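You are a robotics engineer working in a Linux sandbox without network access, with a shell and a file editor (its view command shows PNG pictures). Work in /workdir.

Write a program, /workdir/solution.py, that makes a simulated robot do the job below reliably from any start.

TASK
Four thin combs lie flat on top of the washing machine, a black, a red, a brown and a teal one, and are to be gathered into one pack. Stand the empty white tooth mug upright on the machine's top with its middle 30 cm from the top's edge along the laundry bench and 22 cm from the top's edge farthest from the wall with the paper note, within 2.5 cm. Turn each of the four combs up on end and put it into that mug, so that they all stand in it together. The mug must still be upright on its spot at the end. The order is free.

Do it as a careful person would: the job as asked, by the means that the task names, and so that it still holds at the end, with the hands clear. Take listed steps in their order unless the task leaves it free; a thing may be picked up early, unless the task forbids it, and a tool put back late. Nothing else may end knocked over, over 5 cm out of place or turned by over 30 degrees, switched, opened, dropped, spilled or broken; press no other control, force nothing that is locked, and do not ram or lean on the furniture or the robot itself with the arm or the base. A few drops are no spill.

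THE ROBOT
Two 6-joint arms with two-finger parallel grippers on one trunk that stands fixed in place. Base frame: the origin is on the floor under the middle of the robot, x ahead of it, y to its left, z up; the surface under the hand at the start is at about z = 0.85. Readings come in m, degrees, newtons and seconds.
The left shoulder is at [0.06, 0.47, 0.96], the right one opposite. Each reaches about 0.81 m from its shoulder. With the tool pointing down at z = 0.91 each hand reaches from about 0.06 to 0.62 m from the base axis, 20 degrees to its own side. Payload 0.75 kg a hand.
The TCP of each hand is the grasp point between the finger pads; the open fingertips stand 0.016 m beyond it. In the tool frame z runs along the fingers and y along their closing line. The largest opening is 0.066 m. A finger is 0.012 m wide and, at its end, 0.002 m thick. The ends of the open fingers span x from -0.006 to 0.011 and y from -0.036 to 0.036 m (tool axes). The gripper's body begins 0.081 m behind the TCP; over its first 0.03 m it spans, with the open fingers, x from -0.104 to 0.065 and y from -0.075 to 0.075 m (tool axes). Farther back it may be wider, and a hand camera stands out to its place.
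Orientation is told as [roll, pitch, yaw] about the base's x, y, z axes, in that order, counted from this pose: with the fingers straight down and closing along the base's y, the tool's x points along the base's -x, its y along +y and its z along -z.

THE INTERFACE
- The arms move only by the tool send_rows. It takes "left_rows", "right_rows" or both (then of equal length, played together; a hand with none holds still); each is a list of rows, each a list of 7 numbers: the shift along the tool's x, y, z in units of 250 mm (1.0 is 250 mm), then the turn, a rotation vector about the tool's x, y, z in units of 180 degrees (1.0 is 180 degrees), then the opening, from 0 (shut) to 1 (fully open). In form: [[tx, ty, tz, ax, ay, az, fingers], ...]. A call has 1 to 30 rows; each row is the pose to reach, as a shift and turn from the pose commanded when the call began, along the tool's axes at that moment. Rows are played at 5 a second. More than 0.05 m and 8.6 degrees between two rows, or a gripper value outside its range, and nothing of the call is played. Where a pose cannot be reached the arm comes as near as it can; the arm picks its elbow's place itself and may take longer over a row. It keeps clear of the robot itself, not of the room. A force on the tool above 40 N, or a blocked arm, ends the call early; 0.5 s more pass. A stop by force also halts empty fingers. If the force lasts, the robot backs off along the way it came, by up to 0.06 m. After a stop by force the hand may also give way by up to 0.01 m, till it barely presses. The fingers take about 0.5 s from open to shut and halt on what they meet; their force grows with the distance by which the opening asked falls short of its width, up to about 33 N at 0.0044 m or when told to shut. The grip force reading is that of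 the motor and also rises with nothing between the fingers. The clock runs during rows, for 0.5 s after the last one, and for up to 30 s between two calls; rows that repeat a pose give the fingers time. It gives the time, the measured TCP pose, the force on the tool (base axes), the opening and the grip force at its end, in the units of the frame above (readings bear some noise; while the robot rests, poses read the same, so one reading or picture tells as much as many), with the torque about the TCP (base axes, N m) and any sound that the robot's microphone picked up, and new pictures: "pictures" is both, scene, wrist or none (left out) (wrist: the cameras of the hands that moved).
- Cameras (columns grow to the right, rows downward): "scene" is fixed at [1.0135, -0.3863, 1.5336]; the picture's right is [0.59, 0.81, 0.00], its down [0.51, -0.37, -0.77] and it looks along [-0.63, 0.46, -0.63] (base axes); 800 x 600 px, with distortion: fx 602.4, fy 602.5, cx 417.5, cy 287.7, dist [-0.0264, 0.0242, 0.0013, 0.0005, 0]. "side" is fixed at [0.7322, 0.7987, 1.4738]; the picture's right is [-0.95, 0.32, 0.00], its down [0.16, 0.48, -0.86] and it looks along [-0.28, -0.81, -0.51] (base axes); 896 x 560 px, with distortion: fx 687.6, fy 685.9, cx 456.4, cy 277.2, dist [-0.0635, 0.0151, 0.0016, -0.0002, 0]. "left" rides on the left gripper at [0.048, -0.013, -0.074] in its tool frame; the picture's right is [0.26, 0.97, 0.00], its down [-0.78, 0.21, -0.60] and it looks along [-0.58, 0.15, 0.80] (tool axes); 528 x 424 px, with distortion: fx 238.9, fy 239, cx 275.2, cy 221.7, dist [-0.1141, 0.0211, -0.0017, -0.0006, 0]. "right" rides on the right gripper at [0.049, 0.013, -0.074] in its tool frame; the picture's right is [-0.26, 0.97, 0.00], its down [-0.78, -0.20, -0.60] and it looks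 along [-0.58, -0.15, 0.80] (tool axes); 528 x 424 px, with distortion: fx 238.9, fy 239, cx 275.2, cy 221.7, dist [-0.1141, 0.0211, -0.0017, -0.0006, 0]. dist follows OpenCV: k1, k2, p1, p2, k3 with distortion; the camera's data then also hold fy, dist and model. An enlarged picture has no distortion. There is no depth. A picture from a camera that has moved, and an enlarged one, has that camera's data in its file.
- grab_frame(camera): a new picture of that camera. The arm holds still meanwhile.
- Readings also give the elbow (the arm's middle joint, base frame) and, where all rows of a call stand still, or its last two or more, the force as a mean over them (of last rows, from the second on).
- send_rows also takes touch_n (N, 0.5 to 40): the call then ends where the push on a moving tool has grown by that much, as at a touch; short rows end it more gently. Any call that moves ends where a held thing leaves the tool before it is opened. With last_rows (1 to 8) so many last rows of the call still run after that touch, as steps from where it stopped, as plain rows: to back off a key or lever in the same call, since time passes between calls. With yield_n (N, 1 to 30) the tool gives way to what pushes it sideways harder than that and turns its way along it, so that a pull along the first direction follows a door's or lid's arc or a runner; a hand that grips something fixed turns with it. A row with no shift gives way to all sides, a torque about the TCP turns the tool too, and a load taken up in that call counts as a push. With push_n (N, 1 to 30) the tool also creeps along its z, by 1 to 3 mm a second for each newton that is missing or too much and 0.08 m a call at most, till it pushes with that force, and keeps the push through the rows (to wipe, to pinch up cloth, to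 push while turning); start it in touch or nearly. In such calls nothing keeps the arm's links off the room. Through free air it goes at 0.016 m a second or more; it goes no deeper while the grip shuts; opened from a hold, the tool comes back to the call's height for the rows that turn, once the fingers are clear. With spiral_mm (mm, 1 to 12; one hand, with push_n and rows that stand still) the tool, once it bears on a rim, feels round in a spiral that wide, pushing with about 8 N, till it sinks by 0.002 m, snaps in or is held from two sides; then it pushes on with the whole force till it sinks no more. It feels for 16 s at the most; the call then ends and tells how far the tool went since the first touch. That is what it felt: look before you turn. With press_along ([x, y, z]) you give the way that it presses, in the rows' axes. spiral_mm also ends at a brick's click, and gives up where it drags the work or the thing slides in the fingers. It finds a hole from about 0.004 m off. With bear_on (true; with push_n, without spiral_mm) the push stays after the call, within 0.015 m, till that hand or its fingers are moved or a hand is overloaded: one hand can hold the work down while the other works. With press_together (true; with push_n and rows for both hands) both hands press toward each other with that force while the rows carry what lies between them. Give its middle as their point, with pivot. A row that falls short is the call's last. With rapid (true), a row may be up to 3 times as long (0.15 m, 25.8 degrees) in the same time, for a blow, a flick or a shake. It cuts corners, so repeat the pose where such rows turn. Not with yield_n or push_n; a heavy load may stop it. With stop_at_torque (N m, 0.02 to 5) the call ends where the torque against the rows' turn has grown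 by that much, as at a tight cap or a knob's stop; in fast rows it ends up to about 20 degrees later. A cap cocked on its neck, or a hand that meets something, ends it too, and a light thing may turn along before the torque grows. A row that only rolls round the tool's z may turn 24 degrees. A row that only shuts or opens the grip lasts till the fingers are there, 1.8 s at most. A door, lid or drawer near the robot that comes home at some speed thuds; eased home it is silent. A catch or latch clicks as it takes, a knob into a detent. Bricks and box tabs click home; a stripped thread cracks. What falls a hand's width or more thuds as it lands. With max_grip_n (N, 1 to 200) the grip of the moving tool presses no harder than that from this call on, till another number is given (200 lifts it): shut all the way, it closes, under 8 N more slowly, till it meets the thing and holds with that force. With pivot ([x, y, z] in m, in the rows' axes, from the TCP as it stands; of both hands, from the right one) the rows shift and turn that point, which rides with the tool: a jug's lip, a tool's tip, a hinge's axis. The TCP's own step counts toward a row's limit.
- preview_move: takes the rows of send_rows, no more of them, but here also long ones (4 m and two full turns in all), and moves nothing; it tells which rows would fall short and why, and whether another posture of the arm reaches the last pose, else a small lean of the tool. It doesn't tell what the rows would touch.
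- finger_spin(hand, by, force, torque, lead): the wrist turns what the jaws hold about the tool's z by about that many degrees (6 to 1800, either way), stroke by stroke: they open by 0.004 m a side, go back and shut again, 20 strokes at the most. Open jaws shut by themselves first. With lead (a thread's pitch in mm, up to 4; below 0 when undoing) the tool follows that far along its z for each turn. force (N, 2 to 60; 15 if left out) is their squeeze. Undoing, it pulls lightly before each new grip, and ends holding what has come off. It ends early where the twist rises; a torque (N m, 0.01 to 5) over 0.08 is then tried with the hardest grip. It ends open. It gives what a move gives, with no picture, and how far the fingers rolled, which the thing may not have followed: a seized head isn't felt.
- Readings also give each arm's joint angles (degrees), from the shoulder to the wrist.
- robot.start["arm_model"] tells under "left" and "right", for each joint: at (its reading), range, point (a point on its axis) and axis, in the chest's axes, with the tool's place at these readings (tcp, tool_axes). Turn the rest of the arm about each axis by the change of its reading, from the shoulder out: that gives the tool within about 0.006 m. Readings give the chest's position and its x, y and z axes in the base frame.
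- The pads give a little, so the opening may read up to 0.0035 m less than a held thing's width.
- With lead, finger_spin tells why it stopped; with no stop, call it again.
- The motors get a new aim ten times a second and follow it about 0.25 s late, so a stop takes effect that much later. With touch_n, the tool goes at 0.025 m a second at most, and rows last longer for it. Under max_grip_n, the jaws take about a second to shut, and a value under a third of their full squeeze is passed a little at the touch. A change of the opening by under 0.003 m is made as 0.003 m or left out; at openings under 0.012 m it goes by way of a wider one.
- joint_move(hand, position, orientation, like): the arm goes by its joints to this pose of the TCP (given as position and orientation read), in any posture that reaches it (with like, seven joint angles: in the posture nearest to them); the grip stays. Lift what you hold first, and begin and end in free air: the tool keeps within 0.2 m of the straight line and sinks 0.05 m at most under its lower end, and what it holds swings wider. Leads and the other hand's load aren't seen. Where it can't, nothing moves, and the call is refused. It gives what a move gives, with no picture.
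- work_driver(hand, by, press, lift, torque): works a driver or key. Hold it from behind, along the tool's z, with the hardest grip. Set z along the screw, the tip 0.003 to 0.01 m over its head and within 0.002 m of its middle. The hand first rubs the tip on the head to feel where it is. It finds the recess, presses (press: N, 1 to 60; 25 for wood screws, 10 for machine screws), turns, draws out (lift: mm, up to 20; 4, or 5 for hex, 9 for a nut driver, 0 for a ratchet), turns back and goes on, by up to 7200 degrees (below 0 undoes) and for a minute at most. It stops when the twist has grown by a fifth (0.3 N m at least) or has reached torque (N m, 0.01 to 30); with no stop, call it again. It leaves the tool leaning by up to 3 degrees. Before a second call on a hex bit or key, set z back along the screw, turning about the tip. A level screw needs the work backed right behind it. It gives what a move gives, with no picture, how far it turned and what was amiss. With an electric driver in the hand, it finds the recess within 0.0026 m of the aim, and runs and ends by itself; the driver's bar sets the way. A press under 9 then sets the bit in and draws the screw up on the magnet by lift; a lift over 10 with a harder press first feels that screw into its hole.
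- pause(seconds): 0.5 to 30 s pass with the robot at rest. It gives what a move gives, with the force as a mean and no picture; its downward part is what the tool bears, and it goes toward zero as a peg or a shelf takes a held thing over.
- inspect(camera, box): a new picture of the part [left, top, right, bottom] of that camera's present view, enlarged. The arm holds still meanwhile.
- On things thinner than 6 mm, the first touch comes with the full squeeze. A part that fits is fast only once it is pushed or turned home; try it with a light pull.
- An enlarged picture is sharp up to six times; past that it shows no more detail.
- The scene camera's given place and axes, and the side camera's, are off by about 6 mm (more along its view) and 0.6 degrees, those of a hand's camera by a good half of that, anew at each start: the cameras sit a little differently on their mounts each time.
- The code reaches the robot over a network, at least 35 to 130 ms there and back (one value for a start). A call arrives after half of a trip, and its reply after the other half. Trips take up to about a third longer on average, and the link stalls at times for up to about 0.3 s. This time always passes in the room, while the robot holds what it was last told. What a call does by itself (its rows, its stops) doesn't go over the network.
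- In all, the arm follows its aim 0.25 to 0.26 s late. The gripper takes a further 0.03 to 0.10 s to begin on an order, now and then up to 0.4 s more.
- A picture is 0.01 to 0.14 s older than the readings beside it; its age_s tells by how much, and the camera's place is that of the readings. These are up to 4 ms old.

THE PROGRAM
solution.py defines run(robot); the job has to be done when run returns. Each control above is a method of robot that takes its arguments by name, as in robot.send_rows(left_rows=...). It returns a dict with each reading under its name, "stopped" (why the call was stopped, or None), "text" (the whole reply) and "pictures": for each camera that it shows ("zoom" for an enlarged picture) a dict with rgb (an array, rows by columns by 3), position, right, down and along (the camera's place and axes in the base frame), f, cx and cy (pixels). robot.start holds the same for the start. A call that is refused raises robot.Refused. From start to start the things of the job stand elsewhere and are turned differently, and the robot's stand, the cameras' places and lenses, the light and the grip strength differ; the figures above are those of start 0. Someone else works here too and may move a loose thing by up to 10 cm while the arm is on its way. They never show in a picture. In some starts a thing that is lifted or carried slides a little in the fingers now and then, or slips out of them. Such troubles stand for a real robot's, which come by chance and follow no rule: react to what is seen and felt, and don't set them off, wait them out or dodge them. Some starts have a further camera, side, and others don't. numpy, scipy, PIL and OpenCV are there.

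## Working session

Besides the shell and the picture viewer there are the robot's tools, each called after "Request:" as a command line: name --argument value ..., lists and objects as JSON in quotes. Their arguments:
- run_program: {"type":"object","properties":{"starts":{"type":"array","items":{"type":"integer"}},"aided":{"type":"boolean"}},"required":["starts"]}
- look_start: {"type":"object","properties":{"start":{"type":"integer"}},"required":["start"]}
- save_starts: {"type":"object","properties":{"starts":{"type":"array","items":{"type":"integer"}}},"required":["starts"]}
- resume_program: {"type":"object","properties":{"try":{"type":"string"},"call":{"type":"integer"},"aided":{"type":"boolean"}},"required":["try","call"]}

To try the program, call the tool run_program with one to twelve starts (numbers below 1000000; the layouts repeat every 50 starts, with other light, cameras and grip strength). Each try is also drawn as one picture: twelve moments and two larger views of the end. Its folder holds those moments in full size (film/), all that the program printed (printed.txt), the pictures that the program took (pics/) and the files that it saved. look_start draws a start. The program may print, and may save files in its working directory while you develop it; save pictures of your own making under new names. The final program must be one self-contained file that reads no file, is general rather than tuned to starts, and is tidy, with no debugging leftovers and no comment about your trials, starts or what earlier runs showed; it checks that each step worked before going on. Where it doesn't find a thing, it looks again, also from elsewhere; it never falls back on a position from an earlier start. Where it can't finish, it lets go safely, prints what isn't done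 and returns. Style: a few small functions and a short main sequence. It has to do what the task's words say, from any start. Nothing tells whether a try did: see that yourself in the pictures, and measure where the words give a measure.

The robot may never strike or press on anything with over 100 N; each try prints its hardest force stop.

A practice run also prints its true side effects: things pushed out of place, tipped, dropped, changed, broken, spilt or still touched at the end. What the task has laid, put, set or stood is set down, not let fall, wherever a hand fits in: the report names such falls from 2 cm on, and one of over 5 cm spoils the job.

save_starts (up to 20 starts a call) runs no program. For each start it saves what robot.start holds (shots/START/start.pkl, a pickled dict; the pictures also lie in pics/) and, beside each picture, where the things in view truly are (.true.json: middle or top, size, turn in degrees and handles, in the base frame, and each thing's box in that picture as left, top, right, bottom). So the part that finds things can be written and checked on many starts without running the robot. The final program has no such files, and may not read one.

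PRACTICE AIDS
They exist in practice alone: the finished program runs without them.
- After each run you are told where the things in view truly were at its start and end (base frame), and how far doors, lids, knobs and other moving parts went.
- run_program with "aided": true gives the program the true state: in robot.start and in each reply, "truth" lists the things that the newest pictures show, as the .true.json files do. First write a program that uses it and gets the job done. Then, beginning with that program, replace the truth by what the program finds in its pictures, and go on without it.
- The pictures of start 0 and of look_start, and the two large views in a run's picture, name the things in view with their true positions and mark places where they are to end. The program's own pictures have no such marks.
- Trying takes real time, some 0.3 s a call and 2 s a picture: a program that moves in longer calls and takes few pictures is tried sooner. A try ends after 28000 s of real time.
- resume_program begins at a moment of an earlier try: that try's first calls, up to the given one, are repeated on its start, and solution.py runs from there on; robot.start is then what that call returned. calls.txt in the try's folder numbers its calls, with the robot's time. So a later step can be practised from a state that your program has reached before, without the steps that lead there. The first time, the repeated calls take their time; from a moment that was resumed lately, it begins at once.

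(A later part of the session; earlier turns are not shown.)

```bash
cd /workdir && cat dev/p_vision.py
```

```text
# ---------------------------------------------------------------- seeing

TOP_Z, TOP_SIZE, TOP_ROUNDING = 0.85, 0.60, 0.011
MUG_HEIGHT, MUG_RADIUS, MUG_FOOT = 0.095, 0.0355, 0.029
RIM_HEIGHT = 0.098
COMB_HALF = np.array([0.083, 0.017, 0.002])
TEETH_HALF, TEETH_INSET = 0.0013, 0.0004
COLOURS = ("black", "red", "brown", "teal")


def grid(*ranges):
    return np.stack(np.meshgrid(*ranges, indexing="ij"), -1)


COMB_BODY = grid(np.linspace(-0.075, 0.075, 16), np.linspace(-0.012, 0.012, 7), [0]).reshape(-1, 3)
Comb = namedtuple("Comb", "match colour middle heading")


def unit(vectors):
    return vectors / (np.linalg.norm(vectors, axis=-1, keepdims=True) + 1e-9)


def sample(image, pixels):
    """The image at these pixels; NaN outside it."""
    flat = np.float32(pixels).reshape(-1, 2)
    rows = np.resize(flat, (len(flat) // 1024 + 1, 1024, 2))
    values = cv2.remap(image, rows, None, cv2.INTER_LINEAR, borderValue=[np.nan] * 4)
    return values.reshape(rows.size // 2, -1)[:len(flat)].reshape(pixels.shape[:-1] + image.shape[2:])


def strokes(start, end, count):
    """A line cut into so many short strokes."""
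    points = np.linspace(start, end, count + 1)
    return np.stack([points[:-1], points[1:]], 1)


class View:
    """A picture together with its camera."""

    def __init__(self, picture, around=(0.55, 0)):
        self.place = np.array(picture["position"], float)
        self.axes = Rotation.from_matrix(np.transpose([picture[k] for k in ("right", "down", "along")])).as_matrix()
        self.focus = np.array([picture["f"], picture.get("fy", picture["f"])])
        self.centre = np.array([picture["cx"], picture["cy"]])
        self.dist = picture.get("dist", np.zeros(5))
        rgb = cv2.GaussianBlur(np.float32(picture["rgb"]), (0, 0), 0.7)
        steps = np.linspace(-0.2, 0.2, 60)
        top = sample(rgb, self.pixels(grid(around[0] + steps, around[1] + steps, [TOP_Z]).reshape(-1, 3)))
        self.rgb = rgb / np.median(top[top.min(1) >= 0.65 * np.nanpercentile(top.min(1), 95)], 0)
        self.white = self.rgb.min(2)

    def pixels(self, points):
        local = (points - self.place) @ self.axes
        x, y = np.moveaxis(np.clip(local[..., :2] / np.maximum(local[..., 2:], 1e-3), -2, 2), -1, 0)
        k1, k2, p1, p2, k3 = self.dist
        r2 = x * x + y * y
        gain = 1 + r2 * (k1 + r2 * (k2 + r2 * k3)) + 2 * (p1 * y + p2 * x)
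        return np.stack([x * gain + p2 * r2, y * gain + p1 * r2], -1) * self.focus + self.centre

    def hide(self, points):
        """Leave out what lies behind the hull of these points."""
        cv2.fillConvexPoly(self.white, cv2.convexHull(np.int32(self.pixels(points))), np.nan)

    def normals(self, outline):
        """The strokes' middles in the picture, and the way to their right."""
        ends = self.pixels(outline)
        return ends.mean(-2), unit(ends[..., 1, ::-1] - ends[..., 0, ::-1]) * [-1, 1]


def moved(points, pivot, change):
    """Points after a shift and a turn about the pivot, given as six numbers."""
    return (points - pivot) @ turned(change[3:]).T + pivot + change[:3]


def snap(view, image, outline, pivot, spread, change, reaches):
    """Refine the change that lays an outline, bright to its right, on the image's edges.

    Returns the change and the share of the strokes that found an edge."""
    for reach in reaches:
        middles, normals = view.normals(moved(outline, pivot, change))
        offsets = np.arange(-reach - 1, reach + 1.1, 0.25)
        profiles = sample(image, middles[:, None] + offsets[:, None] * normals[:, None])
        slopes = np.nan_to_num(profiles[:, 8:] - profiles[:, :-8])
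        peaks = slopes.max(1, keepdims=True)
        weights = np.maximum(slopes - 0.8 * peaks, 0) + 1e-9
        edges = middles + normals * (weights @ offsets[4:-4] / weights.sum(1))[:, None]
        trust = np.clip(peaks[:, 0] / 0.1 - 0.3, 0, 1)

        def misses(change):
            return ((view.normals(moved(outline, pivot, change))[0] - edges) * normals).sum(1)

        def residuals(change):
            miss = misses(change) / (0.25 * reach)
            return np.r_[trust * np.sign(miss) * np.sqrt(np.log1p(miss ** 2)), 0.7 * change / spread]

        change = least_squares(residuals, change, x_scale=spread, method="lm").x
    return change, np.mean(trust * (abs(misses(change)) < 1.2))


def find_corner(view):
    """Roughly, the top's corner between the bench and the edge farthest from the wall."""
    cell = 0.002
    xs, ys = np.arange(0.1, 1.15, cell), np.arange(0.55, -0.55, -cell)
    flat = np.clip(sample(view.white, view.pixels(grid(xs, ys, [TOP_Z])[:, :, 0])), 0.6, 1)
    size = round(TOP_SIZE / cell)
    sides = []
    for image in (flat, flat.T):
        step = np.nan_to_num(np.tanh((np.roll(image, -3, 0) - np.roll(image, 3, 0)) / 0.15))
        step = cv2.blur(step, (size, 7), anchor=(0, 3), borderType=cv2.BORDER_CONSTANT)
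        sides.append(step[:-size] - 0.5 * step[size:])
    total = sides[0][:, :len(ys) - size] + sides[1][:, :len(xs) - size].T
    i, j = np.unravel_index(np.argmax(total), total.shape)
    return np.array([xs[i], ys[j], TOP_Z])


def align(view, corner, start, shift=0.03, turn=0.5):
    """Correct a camera, off by about this shift and turn, so that the top's rounded edges fit the corner."""
    ends = corner + TOP_SIZE * np.array([[0, 0, 0], [1, 0, 0], [1, -1, 0], [0, -1, 0], [0, 0, 0]])
    outline = []
    for a, b in zip(ends, ends[1:]):
        inward = np.cross(unit(b - a), UP)
        elevation = np.arctan2(view.place[2] - TOP_Z, (view.place - a) @ inward)
        outline += [strokes(a, b, 40)[2:-2] + inward * TOP_ROUNDING * max(1.1 - np.tan(elevation / 2), 0.1)]
    spread = np.r_[shift, shift, 0.004, np.radians([turn] * 3)]
    change, share = snap(view, np.clip(view.white, 0.75, 1), np.vstack(outline), view.place, spread,
                         np.r_[start - corner, 0, 0, 0], (max(8, 6 * turn), 8, 5, 3, 3))
    back = turned(change[3:]).T
    view.place, view.axes = view.place - back @ change[:3], back @ view.axes
    return share


def grain(view, blur):
    """Each pixel's edge direction as a vector of twice its angle; zero on plain or mottled ground."""
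    grey = np.log(view.rgb.mean(2) + 0.15)
    gx, gy = cv2.Sobel(grey, -1, 1, 0) / 8, cv2.Sobel(grey, -1, 0, 1) / 8
    tensor = cv2.GaussianBlur(np.dstack([gx * gx - gy * gy, 2 * gx * gy, gx * gx + gy * gy]), (0, 0), blur)
    return tensor[..., :2] / (tensor[..., 2:] + 0.008 ** 2)


def mug_match(view, feet, blur):
    """How well an upright mug on each of these spots lies on the view's edges, from -1 to 1."""
    toward = unit((view.place - feet) * [1, 1, 0])[:, None, None]
    turns = np.radians(np.r_[strokes(0, 360, 24), strokes(-75, 75, 6), [[-90, -90]] * 5, [[90, 90]] * 5])[..., None]
    levels = np.r_[np.ones((24, 2)), np.zeros((6, 2)), strokes(0, 0.8, 5), strokes(0, 0.8, 5)][..., None]
    outward = np.cos(turns) * toward + np.sin(turns) * np.cross(UP, toward)
    outline = feet[:, None, None] + outward * (MUG_FOOT + levels * (MUG_RADIUS - MUG_FOOT)) + UP * levels * MUG_HEIGHT
    middles, normals = view.normals(outline)
    doubled = np.stack([normals[..., 0] ** 2 - normals[..., 1] ** 2, 2 * normals.prod(-1)], -1)
    return np.nan_to_num(sample(grain(view, blur), middles) * doubled).sum(-1).mean(-1)


def find_mug(views, middle, reach):
    """The middle of the mug's foot within reach of a spot, and how well it shows."""
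    for cell, blur in ((0.004, 1.5), (0.001, 1.2)):
        steps = np.arange(-reach, reach + 1e-6, cell)
        feet = middle + grid(steps, steps, [0]).reshape(-1, 3)
        match = np.mean([mug_match(view, feet, blur) for view in views], 0)
        middle, reach = feet[np.argmax(match)], 0.005
    return middle, match.max()


def find_rim(view, middle, reach):
    """The same for a close view from above, by the bright rim round the mug's dim inside."""
    ring = np.array([along(heading) for heading in range(0, 360, 6)])
    for cell in (0.002, 0.0005):
        steps = np.arange(-reach, reach + 1e-6, cell)
        shifts = grid(steps, steps, np.linspace(-0.012, 0.012, 7)).reshape(-1, 3)
        inner, rim, outer = (sample(view.white, view.pixels(middle + shifts[:, None] + RIM_HEIGHT * UP + radius * ring))
                             for radius in MUG_RADIUS + np.array([-0.0033, 0, 0.0033]))
        ridge = (np.tanh((rim - inner) / 0.15) + 0.5 * np.tanh((rim - outer) / 0.15)) * np.clip(5 * rim - 3, 0, 1)
        match = np.nan_to_num(ridge).mean(1) - 200 * shifts[:, 2] ** 2
        middle, reach = middle + shifts[np.argmax(match)] * [1, 1, 0], 0.003
    return middle, match.max()


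def colour_at(view, points, darkness=0.3):
    """Which of the combs' colours the darker of these points have, if any."""
    colours = np.nan_to_num(sample(view.rgb, view.pixels(points)), nan=1)
    red, green, blue = np.median(colours[colours.min(1) <= np.percentile(colours.min(1), 60)], 0)
    dark = 1 - min(red, green, blue)
    if dark < darkness:
        return None
    if red - green > min(0.28 * dark, 1.1 * green):
        return "red"
    return "teal" if green - red > 0.15 * dark else "brown" if red - blue > 0.06 * dark else "black"


def comb_spots(view, corner):
    """Comb-shaped dark patches on the top, the clearest first."""
    cell = 0.002
    steps = np.arange(-0.42, 0.42, cell)
    middle = corner + [TOP_SIZE / 2, -TOP_SIZE / 2, 2 * COMB_HALF[2]]
    offsets = grid(steps, steps, [0])[:, :, 0]
    flat = sample(np.minimum(view.white, 1), view.pixels(middle + offsets))
    long, wide = np.int32(COMB_HALF[:2] / cell)
    spots = []
    for heading in range(0, 180, 3):
        places = offsets @ euler("z", heading).T
        image = sample(flat, (places[..., 1::-1] - steps[0]) / cell)
        match = 0
        for axis, half, blur, weight in ((0, long, (2 * wide, 1), 0.15), (1, wide, (1, 2 * long), 0.35)):
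            step = np.nan_to_num(np.tanh((np.roll(image, -2, axis) - np.roll(image, 2, axis)) / 0.25))
            step = cv2.blur(step, blur)
            match = match + weight * (np.roll(step, -half, axis) - np.roll(step, half, axis))
        match[(abs(places).max(2) > TOP_SIZE / 2 - 0.008) | (match < cv2.dilate(match, np.ones((15, 15))))] = 0
        spots += [(match[i, j], middle + places[i, j], heading) for i, j in np.argwhere(match > 0.42)]
    kept = []
    for match, place, heading in sorted(spots, key=lambda spot: -spot[0]):
        body = place + COMB_BODY @ euler("z", heading).T
        if all(gap(body, other.middle).min() > 0.015 for other in kept):
            kept.append(Comb(match, colour_at(view, body), place, heading))
    return kept


def comb_outline(view, middle, axes, spine=0):
    """The silhouette of a comb that has its spine on the left (1) or right (-1), or on no known side."""
    ends = COMB_HALF * np.array([[-1, -1, 0], [1, -1, 0], [1, 1, 0], [-1, 1, 0], [-1, -1, 0]])
    outline = []
    for a, b, count in zip(ends, ends[1:], (20, 14, 20, 14)):
        side = strokes(a, b, count)[1:-1]
        teeth = (side[..., 1].mean(1, keepdims=True) * spine < 0.006)
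        facing = ((view.place - middle) @ axes - a) @ np.cross(b - a, UP) > 0
        side[..., 2] = np.where(teeth, TEETH_HALF, COMB_HALF[2] - 0.0003) * (-1 if facing else 1)
        side[..., 0] *= 1 - teeth * TEETH_INSET / COMB_HALF[0]
        outline.append(side)
    return middle + np.vstack(outline) @ axes.T


def search(view, outline, pivot, spread):
    """Roughly, the change that lays an outline on the edges of something dark."""
    random = np.random.default_rng(0)
    change, cover = np.zeros(6), np.diag(spread ** 2)
    for reach in (9, 8, 7, 6, 5, 4, 3, 3):
        tries = random.multivariate_normal(change, cover, 2500)
        points = np.einsum("tij,nej->tnei", Rotation.from_rotvec(tries[:, 3:]).as_matrix(), outline - pivot)
        middles, normals = view.normals(points + (pivot + tries[:, :3])[:, None, None])
        steps = sample(view.white, middles + reach * normals) - sample(view.white, middles - reach * normals)
        match = np.nan_to_num(np.tanh(steps / 0.3)).mean(1) - 0.008 * ((tries / spread) ** 2).sum(1)
        best = tries[np.argsort(-match)[:40]]
        change, cover = best.mean(0), 2 * np.cov(best.T)
    return change


def fit_comb(view, middle, axes, pivot, spread):
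    """The pose of a comb that lies about there, and the share of its outline that shows.

    The spread tells how far it may be shifted and turned about the pivot. A stronger edge can be
    mistaken for the comb's near end, so an unclear fit is tried again without that end."""
    whole, fits = comb_outline(view, middle, axes), []
    for outline, favour in ((whole[::2], 0), (whole[:-12:2], 0.03)):
        change = search(view, outline, pivot, spread)
        rough = moved(middle, pivot, change), turned(change[3:]) @ axes
        lines = rough[0] + grid(np.linspace(-0.075, 0, 90), [0.011, -0.011], [0.002])[:, :, 0] @ rough[1].T
        left, right = np.nanmean(abs(np.diff(sample(view.rgb, view.pixels(lines)), axis=0)), axis=(0, 2))
        outline = (comb_outline(view, *rough, 1 if left < right else -1) - rough[0]) @ turned(change[3:]) + middle
        change, share = snap(view, view.white, outline, pivot, spread, change, (5, 3, 2, 2))
        fits.append((share + favour, (moved(middle, pivot, change), turned(change[3:]) @ axes, share)))
        if share > 0.95:
            break
    return max(fits, key=lambda fit: fit[0])[1]


def bare_beside(view, middle, axes, at):
    """The width of bare top, up to 2 cm, to the left and to the right of a lying comb at this point of its length."""
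    across = COMB_HALF[1] + np.arange(0.003, 0.0195, 0.001)
    strips = [grid(at + np.linspace(-0.01, 0.01, 11), side * across, [-COMB_HALF[2]])[:, :, 0] for side in (1, -1)]
    bare = (sample(view.white, view.pixels(middle + strips @ axes.T)) > 0.25).all(1)
    return 0.003 + 0.001 * bare.cumprod(1).sum(1)
```

```bash
cd /workdir && cat dev/p_task.py && cat dev/dbg.py
```

```text
# ---------------------------------------------------------------- planning

SPOT = np.array([0.22, -0.30, 0.0])
FINGERTIP = np.array([0.006, 0.0, 0.016])
PINCH_AT, PINCH_OPENING, LIFT = 0.055, 0.052, 0.035
OVER_RIM, OVER_FLOOR, LEAN = RIM_HEIGHT + 0.022, 0.013, 7
HAND = np.vstack([grid(*box).reshape(-1, 3) for box in (
    ([0], [-0.028, 0.028], [0.016]),
    ([-0.015, 0.015], [-0.05, 0.05], [-0.03]),
    ([-0.035, 0.035], [-0.075, -0.035, 0, 0.035, 0.075], [-0.07, -0.11]),
    ([-0.104, -0.07, 0.075], [-0.03, 0, 0.03], [-0.06, -0.12]),
    ([-0.035, 0.035], [-0.035, 0.035], [-0.15, -0.2]))])
PACK = grid([0], [-0.012, 0.012], [0.09, 0.165]).reshape(-1, 3) @ euler("y", 15).T
MOUTH = grid(np.linspace(-0.012, 0.024, 13), np.linspace(-0.012, 0.012, 13), [RIM_HEIGHT]).reshape(-1, 3)
Plan = namedtuple("Plan", "merit comb arm heading tilt direct")


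def pinch_pose(middle, axes, tilt):
    """The pose with the fingertips down on both sides of a comb's near end."""
    R = axes @ tool_axes(0, tilt)
    return middle - axes @ [PINCH_AT, 0, COMB_HALF[2]] - R @ FINGERTIP, R


def held_pose(tilt):
    """The middle and axes, in the tool's frame, of a comb that was pinched at this tilt."""
    p, R = pinch_pose(np.zeros(3), np.eye(3), tilt)
    return -p @ R, R.T


def upright_pose(held, tip, heading, lean):
    """The pose that has a held comb standing on this tip, its top leaning toward the heading."""
    middle, axes = held
    R = euler("zyx", heading, 90 + lean, 180) @ axes.T
    return tip - R @ (middle + axes[:, 0] * COMB_HALF[0]), R


def body(comb):
    return comb.middle + COMB_BODY @ euler("z", comb.heading).T


class Scene:
    """What is known of the things on the top, and the ways for the arms to get at them.

    One arm, the filler, stands all the combs in the mug along one heading, so that they form a pack."""

    def __init__(self, robot):
        self.robot = robot
        self.arms = [Arm(robot, "left"), Arm(robot, "right")]
        self.corner = self.spot = self.mug = self.filler = self.heading = self.bias = None
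        self.combs, self.inside, self.tried = [], set(), []
        self.filled = self.setbacks = 0

    def pack(self):
        return self.mug + PACK @ euler("z", self.heading).T

    def clearance(self, points):
        """How far these points stay from the mug, the combs in it and the things along the wall."""
        posts = [(self.mug, RIM_HEIGHT)] + [(self.mug + 0.03 * along(self.heading), 0.17)] * bool(self.filled)
        gaps = [np.maximum(gap(points, foot) - MUG_RADIUS, points[:, 2] - TOP_Z - height) for foot, height in posts]
        return np.min(gaps + [np.maximum(self.corner[0] + 0.38 - points[:, 0], points[:, 2] - 1.05)])

    def ease(self, arm, poses, shape=HAND):
        """How easily an arm goes straight through these poses; below zero it can't, or meets something."""
        slack = min(arm.slack(*pose) for pose in poses)
        if slack < 0:
            return slack
        way = [between(a, b, t) for a, b in zip(poses, poses[1:]) for t in np.linspace(0, 1, 5)]
        room = self.clearance(np.vstack([p + shape @ R.T for p, R in way]))
        return min(min(arm.slack(*pose) for pose in way), 500 * (room - 0.005), 20)

    def pinch_ease(self, arm, middle, heading, tilt):
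        p, R = pinch_pose(middle, euler("z", heading), tilt)
        hover, lifted = p - 0.09 * R[:, 2], p + LIFT * UP
        if arm.slack(p, R) < 0:
            return -1
        return self.ease(arm, [(place, R) for place in (arm.above(hover, R), hover, p, lifted, arm.above(lifted, R))])

    def times_tried(self, comb, heading):
        return sum(plan.comb.colour == comb.colour and gap(plan.comb.middle, comb.middle) < 0.015
                   and along(plan.heading) @ along(heading) > 0 for plan in self.tried)

    def plans(self, combs):
        """The ways to pick up one of these combs, the best first; direct where it can go on into the mug."""
        plans = []
        for comb, arm, turn, tilt in product(combs, self.arms, (0, 180), range(15, 56, 5)):
            heading = comb.heading + turn
            ease = self.pinch_ease(arm, comb.middle, heading, tilt)
            direct = arm is self.filler and all(
                arm.slack(*upright_pose(held_pose(tilt), self.mug + height * UP, self.heading, lean)) > 4
                for height, lean in ((OVER_RIM, 0), (OVER_FLOOR, LEAN)))
            merit = ease + 12 * direct - 0.3 * abs(tilt - 28) - 10 * self.times_tried(comb, heading)
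            if ease > 0:
                plans.append(Plan(merit, comb, arm, heading, tilt, direct))
        return sorted(plans, key=lambda plan: -plan.merit)

    def free_places(self, plan):
        """Places where the plan's arm can lay its comb and the filler takes it with ease, the best first."""
        others = np.vstack([body(comb) for comb in self.combs if comb is not plan.comb] + [self.spot, self.mug])
        places = []
        for x, y, heading in product(np.arange(-0.17, 0.07, 0.03), np.arange(-0.15, 0.16, 0.03), range(-120, 121, 30)):
            middle = self.spot + [x, y, COMB_HALF[2]]
            points = middle + COMB_BODY @ euler("z", heading).T
            if (points[:, 0].min() > self.corner[0] + 0.02 and gap(points[:, None], others).min() > 0.035
                    and gap(points, self.spot).min() > 0.06 and gap(middle, plan.comb.middle) > 0.025):
                taking = max(self.pinch_ease(self.filler, middle, h, 30) for h in (heading, heading + 180))
                ease = min(taking, self.pinch_ease(plan.arm, middle, heading, plan.tilt))
                places += [(ease - 20 * abs(x + 0.12) - 20 * abs(y), middle, heading)] * int(ease > 2)
        return sorted(places, key=lambda place: -place[0])

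    def relay_route(self, plan):
        """A way, low if there is one, from the pinch to just above a free place."""
        arm, (middle, axes) = plan.arm, held_pose(plan.tilt)
        shape = np.vstack([HAND, middle + 1.2 * COMB_BODY @ axes.T])
        start, R = pinch_pose(plan.comb.middle + LIFT * UP, euler("z", plan.heading), plan.tilt)
        routes = []
        for _, middle, heading in self.free_places(plan)[:8]:
            end, turn = pinch_pose(middle + LIFT * UP, euler("z", heading), plan.tilt)
            for back in (0, 0.04, 0.08, 0.12):
                bend = start - back * along(plan.heading)
                routes += [[(bend, R), (end, turn)], [(bend, R), (bend, turn), (end, turn)]]
            routes.append([(arm.above(start, R), R), (arm.above(end, turn), turn), (end, turn)])
        routes.sort(key=lambda route: route[0][0][2] > start[2] + 0.01)
        for least in (8, 3, 0):
            for route in routes:
                if self.ease(arm, [(start, R)] + route, shape) > least:
                    return route

    def rim_grip(self):
        """An arm, its axes and a side for pinching the mug's wall, clear of combs in it; varied after setbacks."""
        grips = []
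        for arm, heading, tilt, side in product(self.arms, range(-90, 91, 15), (25, 35, 45, 55), (90, -90)):
            wall, R = along(heading + side), tool_axes(heading, tilt, rolled=True)
            slack = min(arm.slack(foot + MUG_RADIUS * wall + (RIM_HEIGHT + rise) * UP, R)
                        for foot in (self.mug, self.spot) for rise in (0, 0.04))
            if slack > 0 and not (self.filled and wall @ along(self.heading) > -0.4):
                merit = min(slack, 12) + 0.01 * slack - 0.6 * abs(tilt - (45 if self.filled else 33))
                grips.append((merit + np.random.uniform(0, self.setbacks), arm, R, wall))
        if not grips:
            raise Setback("the mug is out of reach")
        return max(grips, key=lambda grip: grip[0])[1:]


# ---------------------------------------------------------------- the job

MUG_OPENING = 0.034
ROUGH = np.r_[0.012, 0.012, 0.005, np.radians([3, 3, 4])]
CLOSE = np.r_[0.005, 0.005, 0.005, np.radians([4, 4, 4])]


class Job(Scene):
    """The steps of the job. Each one ends with its hand empty, or raises a Setback."""

    def park(self):
        for arm in sorted(self.arms, key=lambda arm: arm.p[0], reverse=True):
            arm.park()

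    def room_views(self):
        """The fixed cameras' views, fitted to the top's edges."""
        names = [name for name in ("scene", "side") if name in self.robot.start["pictures"]]
        views = [View(self.robot.grab_frame(camera=name)["pictures"][name]) for name in names]
        corners = [find_corner(view) for view in views]
        self.corner = np.mean(corners, 0)
        self.spot = self.corner + SPOT
        for view, corner in zip(views, corners):
            align(view, self.corner, corner)
        if self.filler is None:
            self.filler = min(self.arms, key=lambda arm: gap(arm.shoulder, self.spot))
            self.heading = bearing(self.spot - self.filler.shoulder) + 15 * self.filler.side
        return views

    def hand_view(self, arm):
        """A view of the top from above its near edge."""
        R = tool_axes(np.random.uniform(-35, -5) * arm.side, 10)
        arm.swing(arm.above(self.spot + [-0.2, 0.16 * arm.side, 0], R, 1.14), R)
        view = arm.look(self.spot)
        align(view, self.corner, self.corner, 0.006, 2.5)
        arm.park()
        return view

    def find_things(self, groups):
        """Find the mug and the lying combs in these groups of views; whether nothing is missing."""
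        foot, match = max((find_mug(views, self.spot, 0.26) for views in groups), key=lambda found: found[1])
        self.mug = foot if match > 0.58 else None
        if self.mug is None:
            return False
        spots = []
        for view in sum(groups, []):
            if self.filled:
                view.hide(self.pack())
            spots += comb_spots(view, self.corner)
        lying = {comb.colour: comb for comb in sorted(spots, key=lambda comb: comb.match)
                 if comb.colour and comb.match > (0.82 if comb.colour in self.inside else 0.66)}
        self.combs, self.inside = list(lying.values()), self.inside - set(lying)
        return len(self.combs) + len(self.inside) == len(COLOURS)

    def survey(self):
        """Look with the fixed cameras and, where they miss something, with the hands too."""
        groups = [self.room_views()]
        if not self.find_things(groups) and not self.find_things(groups + [[self.hand_view(a)] for a in self.arms]):
            if self.mug is None:
                raise Setback("the mug is not seen standing on the top")
            if self.bias is not None and self.mug_placed():
                self.look_into_mug()
                self.park()

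    def sight_mug(self, view, foot, reach, least):
        seen, match = find_rim(view, foot, reach)
        if match < least or abs(seen - foot).max() > reach:
            raise Setback("the mug is not where it was seen")
        return seen

    def move_mug(self):
        """Carry the mug to its spot by its wall, with the pinched part of the pads abreast of its middle."""
        arm, R, wall = self.rim_grip()
        grip = 0.033 * wall + RIM_HEIGHT * UP + 0.017 * R[:, 2] * [0.4, 0.4, 1] - R @ [0.0025, 0, FINGERTIP[2]]
        arm.swing(arm.above(self.mug + grip - 0.11 * R[:, 2], R), R, MUG_OPENING)
        foot = self.sight_mug(arm.look(self.spot), self.mug, 0.044, 0.45)
        arm.settle(foot + grip + 0.046 * UP, R)
        foot = self.sight_mug(arm.look(self.spot), foot, 0.014, 0.35)
        arm.move(foot + grip, R, 0.01)
        arm.take(0.001, 0.015)
        end = arm.p + self.spot - self.mug
        arm.move(arm.p + 0.02 * UP, R, 0.01)
        arm.move(end + 0.02 * UP, R)
        arm.touch_down(end, R, 0.005)
        arm.release(MUG_OPENING)
        arm.move(arm.p + 0.046 * UP, R)

    def look_into_mug(self):
        """See where the filler finds the mug from its place over it, and which comb stands foremost in it."""
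        arm = self.filler
        p, R = upright_pose(held_pose(30), self.mug + OVER_RIM * UP, self.heading, 0)
        arm.swing(p - 0.02 * along(self.heading), R, MAX_OPENING)
        view = arm.look(self.spot)
        self.bias = self.note_foremost(view, self.mug, set(COLOURS) - {comb.colour for comb in self.combs}) - self.mug

    def note_foremost(self, view, foot, colours):
        """Count in a comb of these colours that shows within the mug's rim; returns where the mug is seen."""
        foot = self.sight_mug(view, foot, 0.044, 0.45)
        self.inside |= colours & {colour_at(view, foot + MOUTH @ euler("z", self.heading).T, 0.81)}
        self.filled = max(self.filled, len(self.inside))
        return foot

    def pinch(self, plan):
        """Take a lying comb by its long edges, and lift it a little."""
        arm, middle, axes = plan.arm, plan.comb.middle, euler("z", plan.heading)
        first_time = not self.times_tried(plan.comb, plan.heading)
        self.tried.append(plan)
        p, R = pinch_pose(middle, axes, plan.tilt)
        arm.swing(arm.above(p - 0.09 * R[:, 2], R), R, PINCH_OPENING)
        for back, spread in ((0.09, ROUGH), (0.04, CLOSE)):
            arm.move(p - back * R[:, 2], R)
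            view, expected = arm.look(self.spot), middle
            middle, axes, share = fit_comb(view, middle, axes, arm.p, spread)
            if share < (0.8 if first_time else 0.7) or gap(middle, expected) > 4 * spread[0] or axes[2, 2] < 0.98:
                raise Setback(f"the {plan.comb.colour} comb is not where it was seen")
            bare = bare_beside(view, middle, axes, -PINCH_AT)
            p, R = pinch_pose(middle, axes, plan.tilt)
            level = turned(np.cross(axes[:, 2], UP))
            middle, p = (arm.p + level @ (place - arm.p) for place in (middle, p))
        if bare.min() < 0.007 and first_time:
            raise Setback(f"there is no room for a finger beside the {plan.comb.colour} comb")
        left, right = np.maximum(bare / 2 - 0.001, 0.003)
        p = p + axes[:, 1] * (left - right) / 2
        arm.move(p + 0.022 * UP, R, opening=2 * COMB_HALF[1] + left + right)
        arm.touch_down(p, R)
        arm.take(0.028, 0.037)
        arm.move(arm.p + LIFT * UP, R)

    def relay(self, plan, route):
        """Lay a comb down where the filler gets it."""
        self.pinch(plan)
        arm = plan.arm
        planned, pinched = pinch_pose(plan.comb.middle, euler("z", plan.heading), plan.tilt), arm.trail[0]
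        rise, skew = (pinched[0] - planned[0]) * UP, planned[1].T @ pinched[1]
        for p, R in route:
            arm.move(p + rise, R @ skew, 0.025)
        arm.touch_down(p + rise - LIFT * UP, R @ skew)
        arm.release(PINCH_OPENING)

    def turn_up(self, arm, held):
        """Turn the held comb up on end short of the mug, and see how it sits in the fingers."""
        places = [self.mug + euler("z", self.heading) @ [-back, aside, OVER_RIM]
                  for back, aside in ((0.11, 0), (0.11, 0.05), (0.11, -0.05), (0.16, 0))]
        p, R = upright_pose(held, places[0], self.heading, 0)
        arm.move(arm.above(arm.p, arm.R), arm.R, 0.03)
        arm.swing(p, R @ euler("z", 180))
        for tip in places:
            arm.swing(*upright_pose(held, tip, self.heading, 0))
            middle, axes, share = fit_comb(arm.look(self.spot), arm.p + arm.R @ held[0], arm.R @ held[1],
                                           arm.p + arm.R @ FINGERTIP, CLOSE)
            if share > 0.75:
                return (middle - arm.p) @ arm.R, arm.R.T @ axes
        raise Setback("the comb is not seen clearly in the fingers")

    def stand_comb(self, plan):
        """Pick up a comb and stand it in the mug, leaning away from the hand on those before it."""
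        self.pinch(plan)
        arm, ahead = plan.arm, along(self.heading)
        held = self.turn_up(arm, held_pose(plan.tilt))
        foot, aim = self.mug + self.bias, -(0.004 + 0.003 * min(self.filled, 3)) * ahead
        arm.settle(*upright_pose(held, foot + aim + OVER_RIM * UP, self.heading, 0))
        view = arm.look(self.spot)
        view.hide(arm.p + (held[0] + COMB_BODY * [1.15, 1.6, 1] @ held[1].T) @ arm.R.T)
        foot = self.sight_mug(view, foot, 0.014, 0.28)
        self.filled += 1
        for share in (0.1, 0.55, 1):
            height = OVER_RIM + share * (OVER_FLOOR - OVER_RIM)
            arm.move(*upright_pose(held, foot + aim + height * UP, self.heading, share * LEAN), 0.01)
        arm.release(0.046)
        arm.move(arm.p - 0.05 * ahead + 0.04 * UP, arm.R)
        self.note_foremost(arm.look(self.spot), foot, {plan.comb.colour})
        if plan.comb.colour not in self.inside:
            raise Setback(f"the {plan.comb.colour} comb is not seen in the mug")

    def mug_placed(self):
        return self.mug is not None and gap(self.mug, self.spot) < (0.018 if self.filled else 0.014)

    def undone(self):
        combs = [f"the {colour} comb is not in the mug" for colour in COLOURS if colour not in self.inside]
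        return ["the mug is not on its spot"] * (not self.mug_placed()) + combs

    def step(self):
        """Do the next thing that is due: clear the spot, place the mug, or deal with one comb."""
        placed = self.mug_placed()
        in_way = [comb for comb in self.combs if gap(body(comb), self.spot).min() < 0.042]
        if not placed and not in_way:
            return self.move_mug()
        if placed and self.bias is None:
            self.look_into_mug()
            self.park()
        for plan in self.plans(self.combs if placed else in_way)[:12]:
            if plan.direct and placed:
                return self.stand_comb(plan)
            route = self.relay_route(plan)
            if route:
                return self.relay(plan, route)
        raise Setback("no comb is found that an arm gets at")

    def attempt(self, action):
        try:
            action()
            return True
        except (Setback, self.robot.Refused) as why:
            print(f"Looking again, as {why}.")
            self.setbacks += 1
            return False


def run(robot):
    job = Job(robot)
    for rounds_left in reversed(range(36)):
        seen = job.attempt(job.park) and job.attempt(job.survey)
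        if (seen and not job.undone()) or not rounds_left or job.setbacks > 14:
            break
        if seen:
            job.attempt(job.step)
    job.attempt(job.park)
    print("Not done: " + "; ".join(job.undone()) if job.undone() else "The four combs stand in the mug on its spot.")


# ======== development only
import pickle, sys, traceback
np.set_printoptions(precision=3, suppress=True, linewidth=200)
LOG = []; NOW = {}
def mm(v): return np.round(np.asarray(v) * 1000, 1)
def caller():
    f = sys._getframe(2); names = []
    while f and len(names) < 3:
        if not f.f_code.co_name.startswith(('_', '<', 'dbg')): names.append(f.f_code.co_name)
        f = f.f_back
    return '<'.join(n for n in names if n not in ('step', 'run', 'attempt'))
def wrap(owner, name, after):
    old = owner[name] if isinstance(owner, dict) else getattr(owner, name)
    def dbg(*a, **k):
        out = old(*a, **k); after(out, *a, **k); return out
    owner.__setitem__(name, dbg) if isinstance(owner, dict) else setattr(owner, name, dbg)
def _moved(out, arm, p, R, *a, **k):
    r = NOW['r']; h = arm.hand
    print(f"  . {caller()} {h[0]} t{r['time_s']:.0f}", arm.p, 'e', mm(arm.p - p), np.round(np.degrees(rotvec(arm.R @ R.T)), 1), 'F', r[h + '_ft_force'], 'w', arm.width, 'sl %.0f' % arm.slack(p, R))
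wrap(Arm, 'move', _moved)
MOVES = []
_play = Arm.play
def dbg_play(arm, poses, opening):
    e = dict(tag=caller(), hand=arm.hand, q0=arm.q, c0=arm.joints(*arm.command), aims=np.array([arm.joints(*p) for p in poses]), lag=arm.lag.copy(), w=arm.width); MOVES.append(e)
    try: return _play(arm, poses, opening)
    finally: e.update(q=arm.q, t=NOW['r']['time_s'], ang=NOW['r'][arm.hand + '_joint angles'], p=arm.p, F=NOW['r'][arm.hand + '_ft_force'][2])
Arm.play = dbg_play
wrap(Arm, 'take', lambda out, arm, *a: print('  take', arm.width, NOW['r'][arm.hand + '_finger_force']))
def _td(out, arm, p, R, *a): print('  touch', caller(), 'at %+.1f' % (1000 * (arm.p[2] - p[2])), 'side', mm(arm.p - p)[:2], 'z', [float(round(1000 * (e['p'][2] - p[2]), 1)) for e in MOVES[-12:] if 'touch_down' in e['tag']], 'Fz', [e['F'] for e in MOVES[-3:]])
wrap(Arm, 'touch_down', _td)
wrap(globals(), 'bare_beside', lambda out, *a: out.min() < 0.019 and print('  bare', mm(out), 'pic', len(LOG) - 1))
def _fit(out, view, middle, axes, pivot, spread):
    print('  fit', caller(), 'share %.2f' % out[2], 'shift', mm(out[0] - middle), 'rot', np.round(np.degrees(rotvec(axes.T @ out[1])), 1), 'pic', len(LOG) - 1)
    LOG[-1]['fit'] = (middle, axes, pivot, spread, out)
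wrap(globals(), 'fit_comb', _fit)
def _rim(out, view, middle, reach):
    print('  rim', caller(), 'match %.2f' % out[1], 'shift', mm(out[0] - middle), 'pic', len(LOG) - 1); LOG[-1]['rim'] = (middle, reach, out)
wrap(globals(), 'find_rim', _rim)
def _survey(out, J):
    print(f"SURVEY t{NOW['r']['time_s']:.0f} spot", J.spot[:2], 'mug', None if J.mug is None else mm((J.mug - J.spot)[:2]), [f'{c.colour} {c.match:.2f} {c.middle[0]:.3f},{c.middle[1]:.3f} {c.heading:.0f}' for c in J.combs], sorted(J.inside), 'pic', len(LOG) - 1)
    tr = [t for e in LOG[-2:] for t in e['r'].get('truth', []) if t['name'] in ('comb', 'tooth mug')]
    if tr: print('   true', sorted({f"{t['name'][-4:]} {t['centre']} y{t['yaw']:.0f} t{t['tilt']:.0f} f{t['foot_top_z'][0]}" for t in tr}))
wrap(Job, 'survey', _survey)
_pinch = Job.pinch
def dbg_pinch(J, plan):
    print('PINCH', plan.comb.colour, plan.arm.hand, 'heading %.0f tilt %d merit %.0f' % (plan.heading, plan.tilt, plan.merit), 'direct' if plan.direct else 'relay'); return _pinch(J, plan)
Job.pinch = dbg_pinch
_release = Arm.release
def dbg_release(arm, opening):
    if sys._getframe(1).f_code.co_name == 'stand_comb':
        arm.look(NOW['J'].spot); LOG[-1]['bottom'] = {k: sys._getframe(1).f_locals[k] for k in ('foot', 'held')}
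    return _release(arm, opening)
Arm.release = dbg_release
class Spy:
    def __init__(self, robot): self._r = robot; NOW['r'] = robot.start
    def __getattr__(self, name):
        a = getattr(self._r, name)
        if name not in ('send_rows', 'grab_frame', 'inspect', 'pause'): return a
        def call(**k):
            r = a(**k); NOW['r'] = {**NOW['r'], **r}
            if r.get('stopped'): print('  STOPPED', r['text'][:420].replace('\n', ' | '))
            if 'sound' in r['text'] or 'heard' in r['text']: print('  SOUND', [l for l in r['text'].split('\n') if 'sound' in l or 'heard' in l])
            if r.get('pictures'):
                J = NOW.get('J'); pics = {c: dict(p, rgb=cv2.imencode('.jpg', p['rgb'], [1, 97])[1]) for c, p in r['pictures'].items()}
                LOG.append(dict(tag=caller(), r=dict(NOW['r'], pictures=pics), job=J and {k: getattr(J, k, None) for k in ('mug', 'spot', 'bias', 'heading')}, inside=J and set(J.inside), filled=J and J.filled))
            return r
        return call
wrap(Job, '__init__', lambda out, J, r: NOW.__setitem__('J', J))
_run = run
def run(robot):
    try: _run(Spy(robot))
    finally: pickle.dump(LOG, open('log.pkl', 'wb')); pickle.dump(MOVES, open('moves.pkl', 'wb')); print('\n' * 3 + ' ' * 2600)
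```

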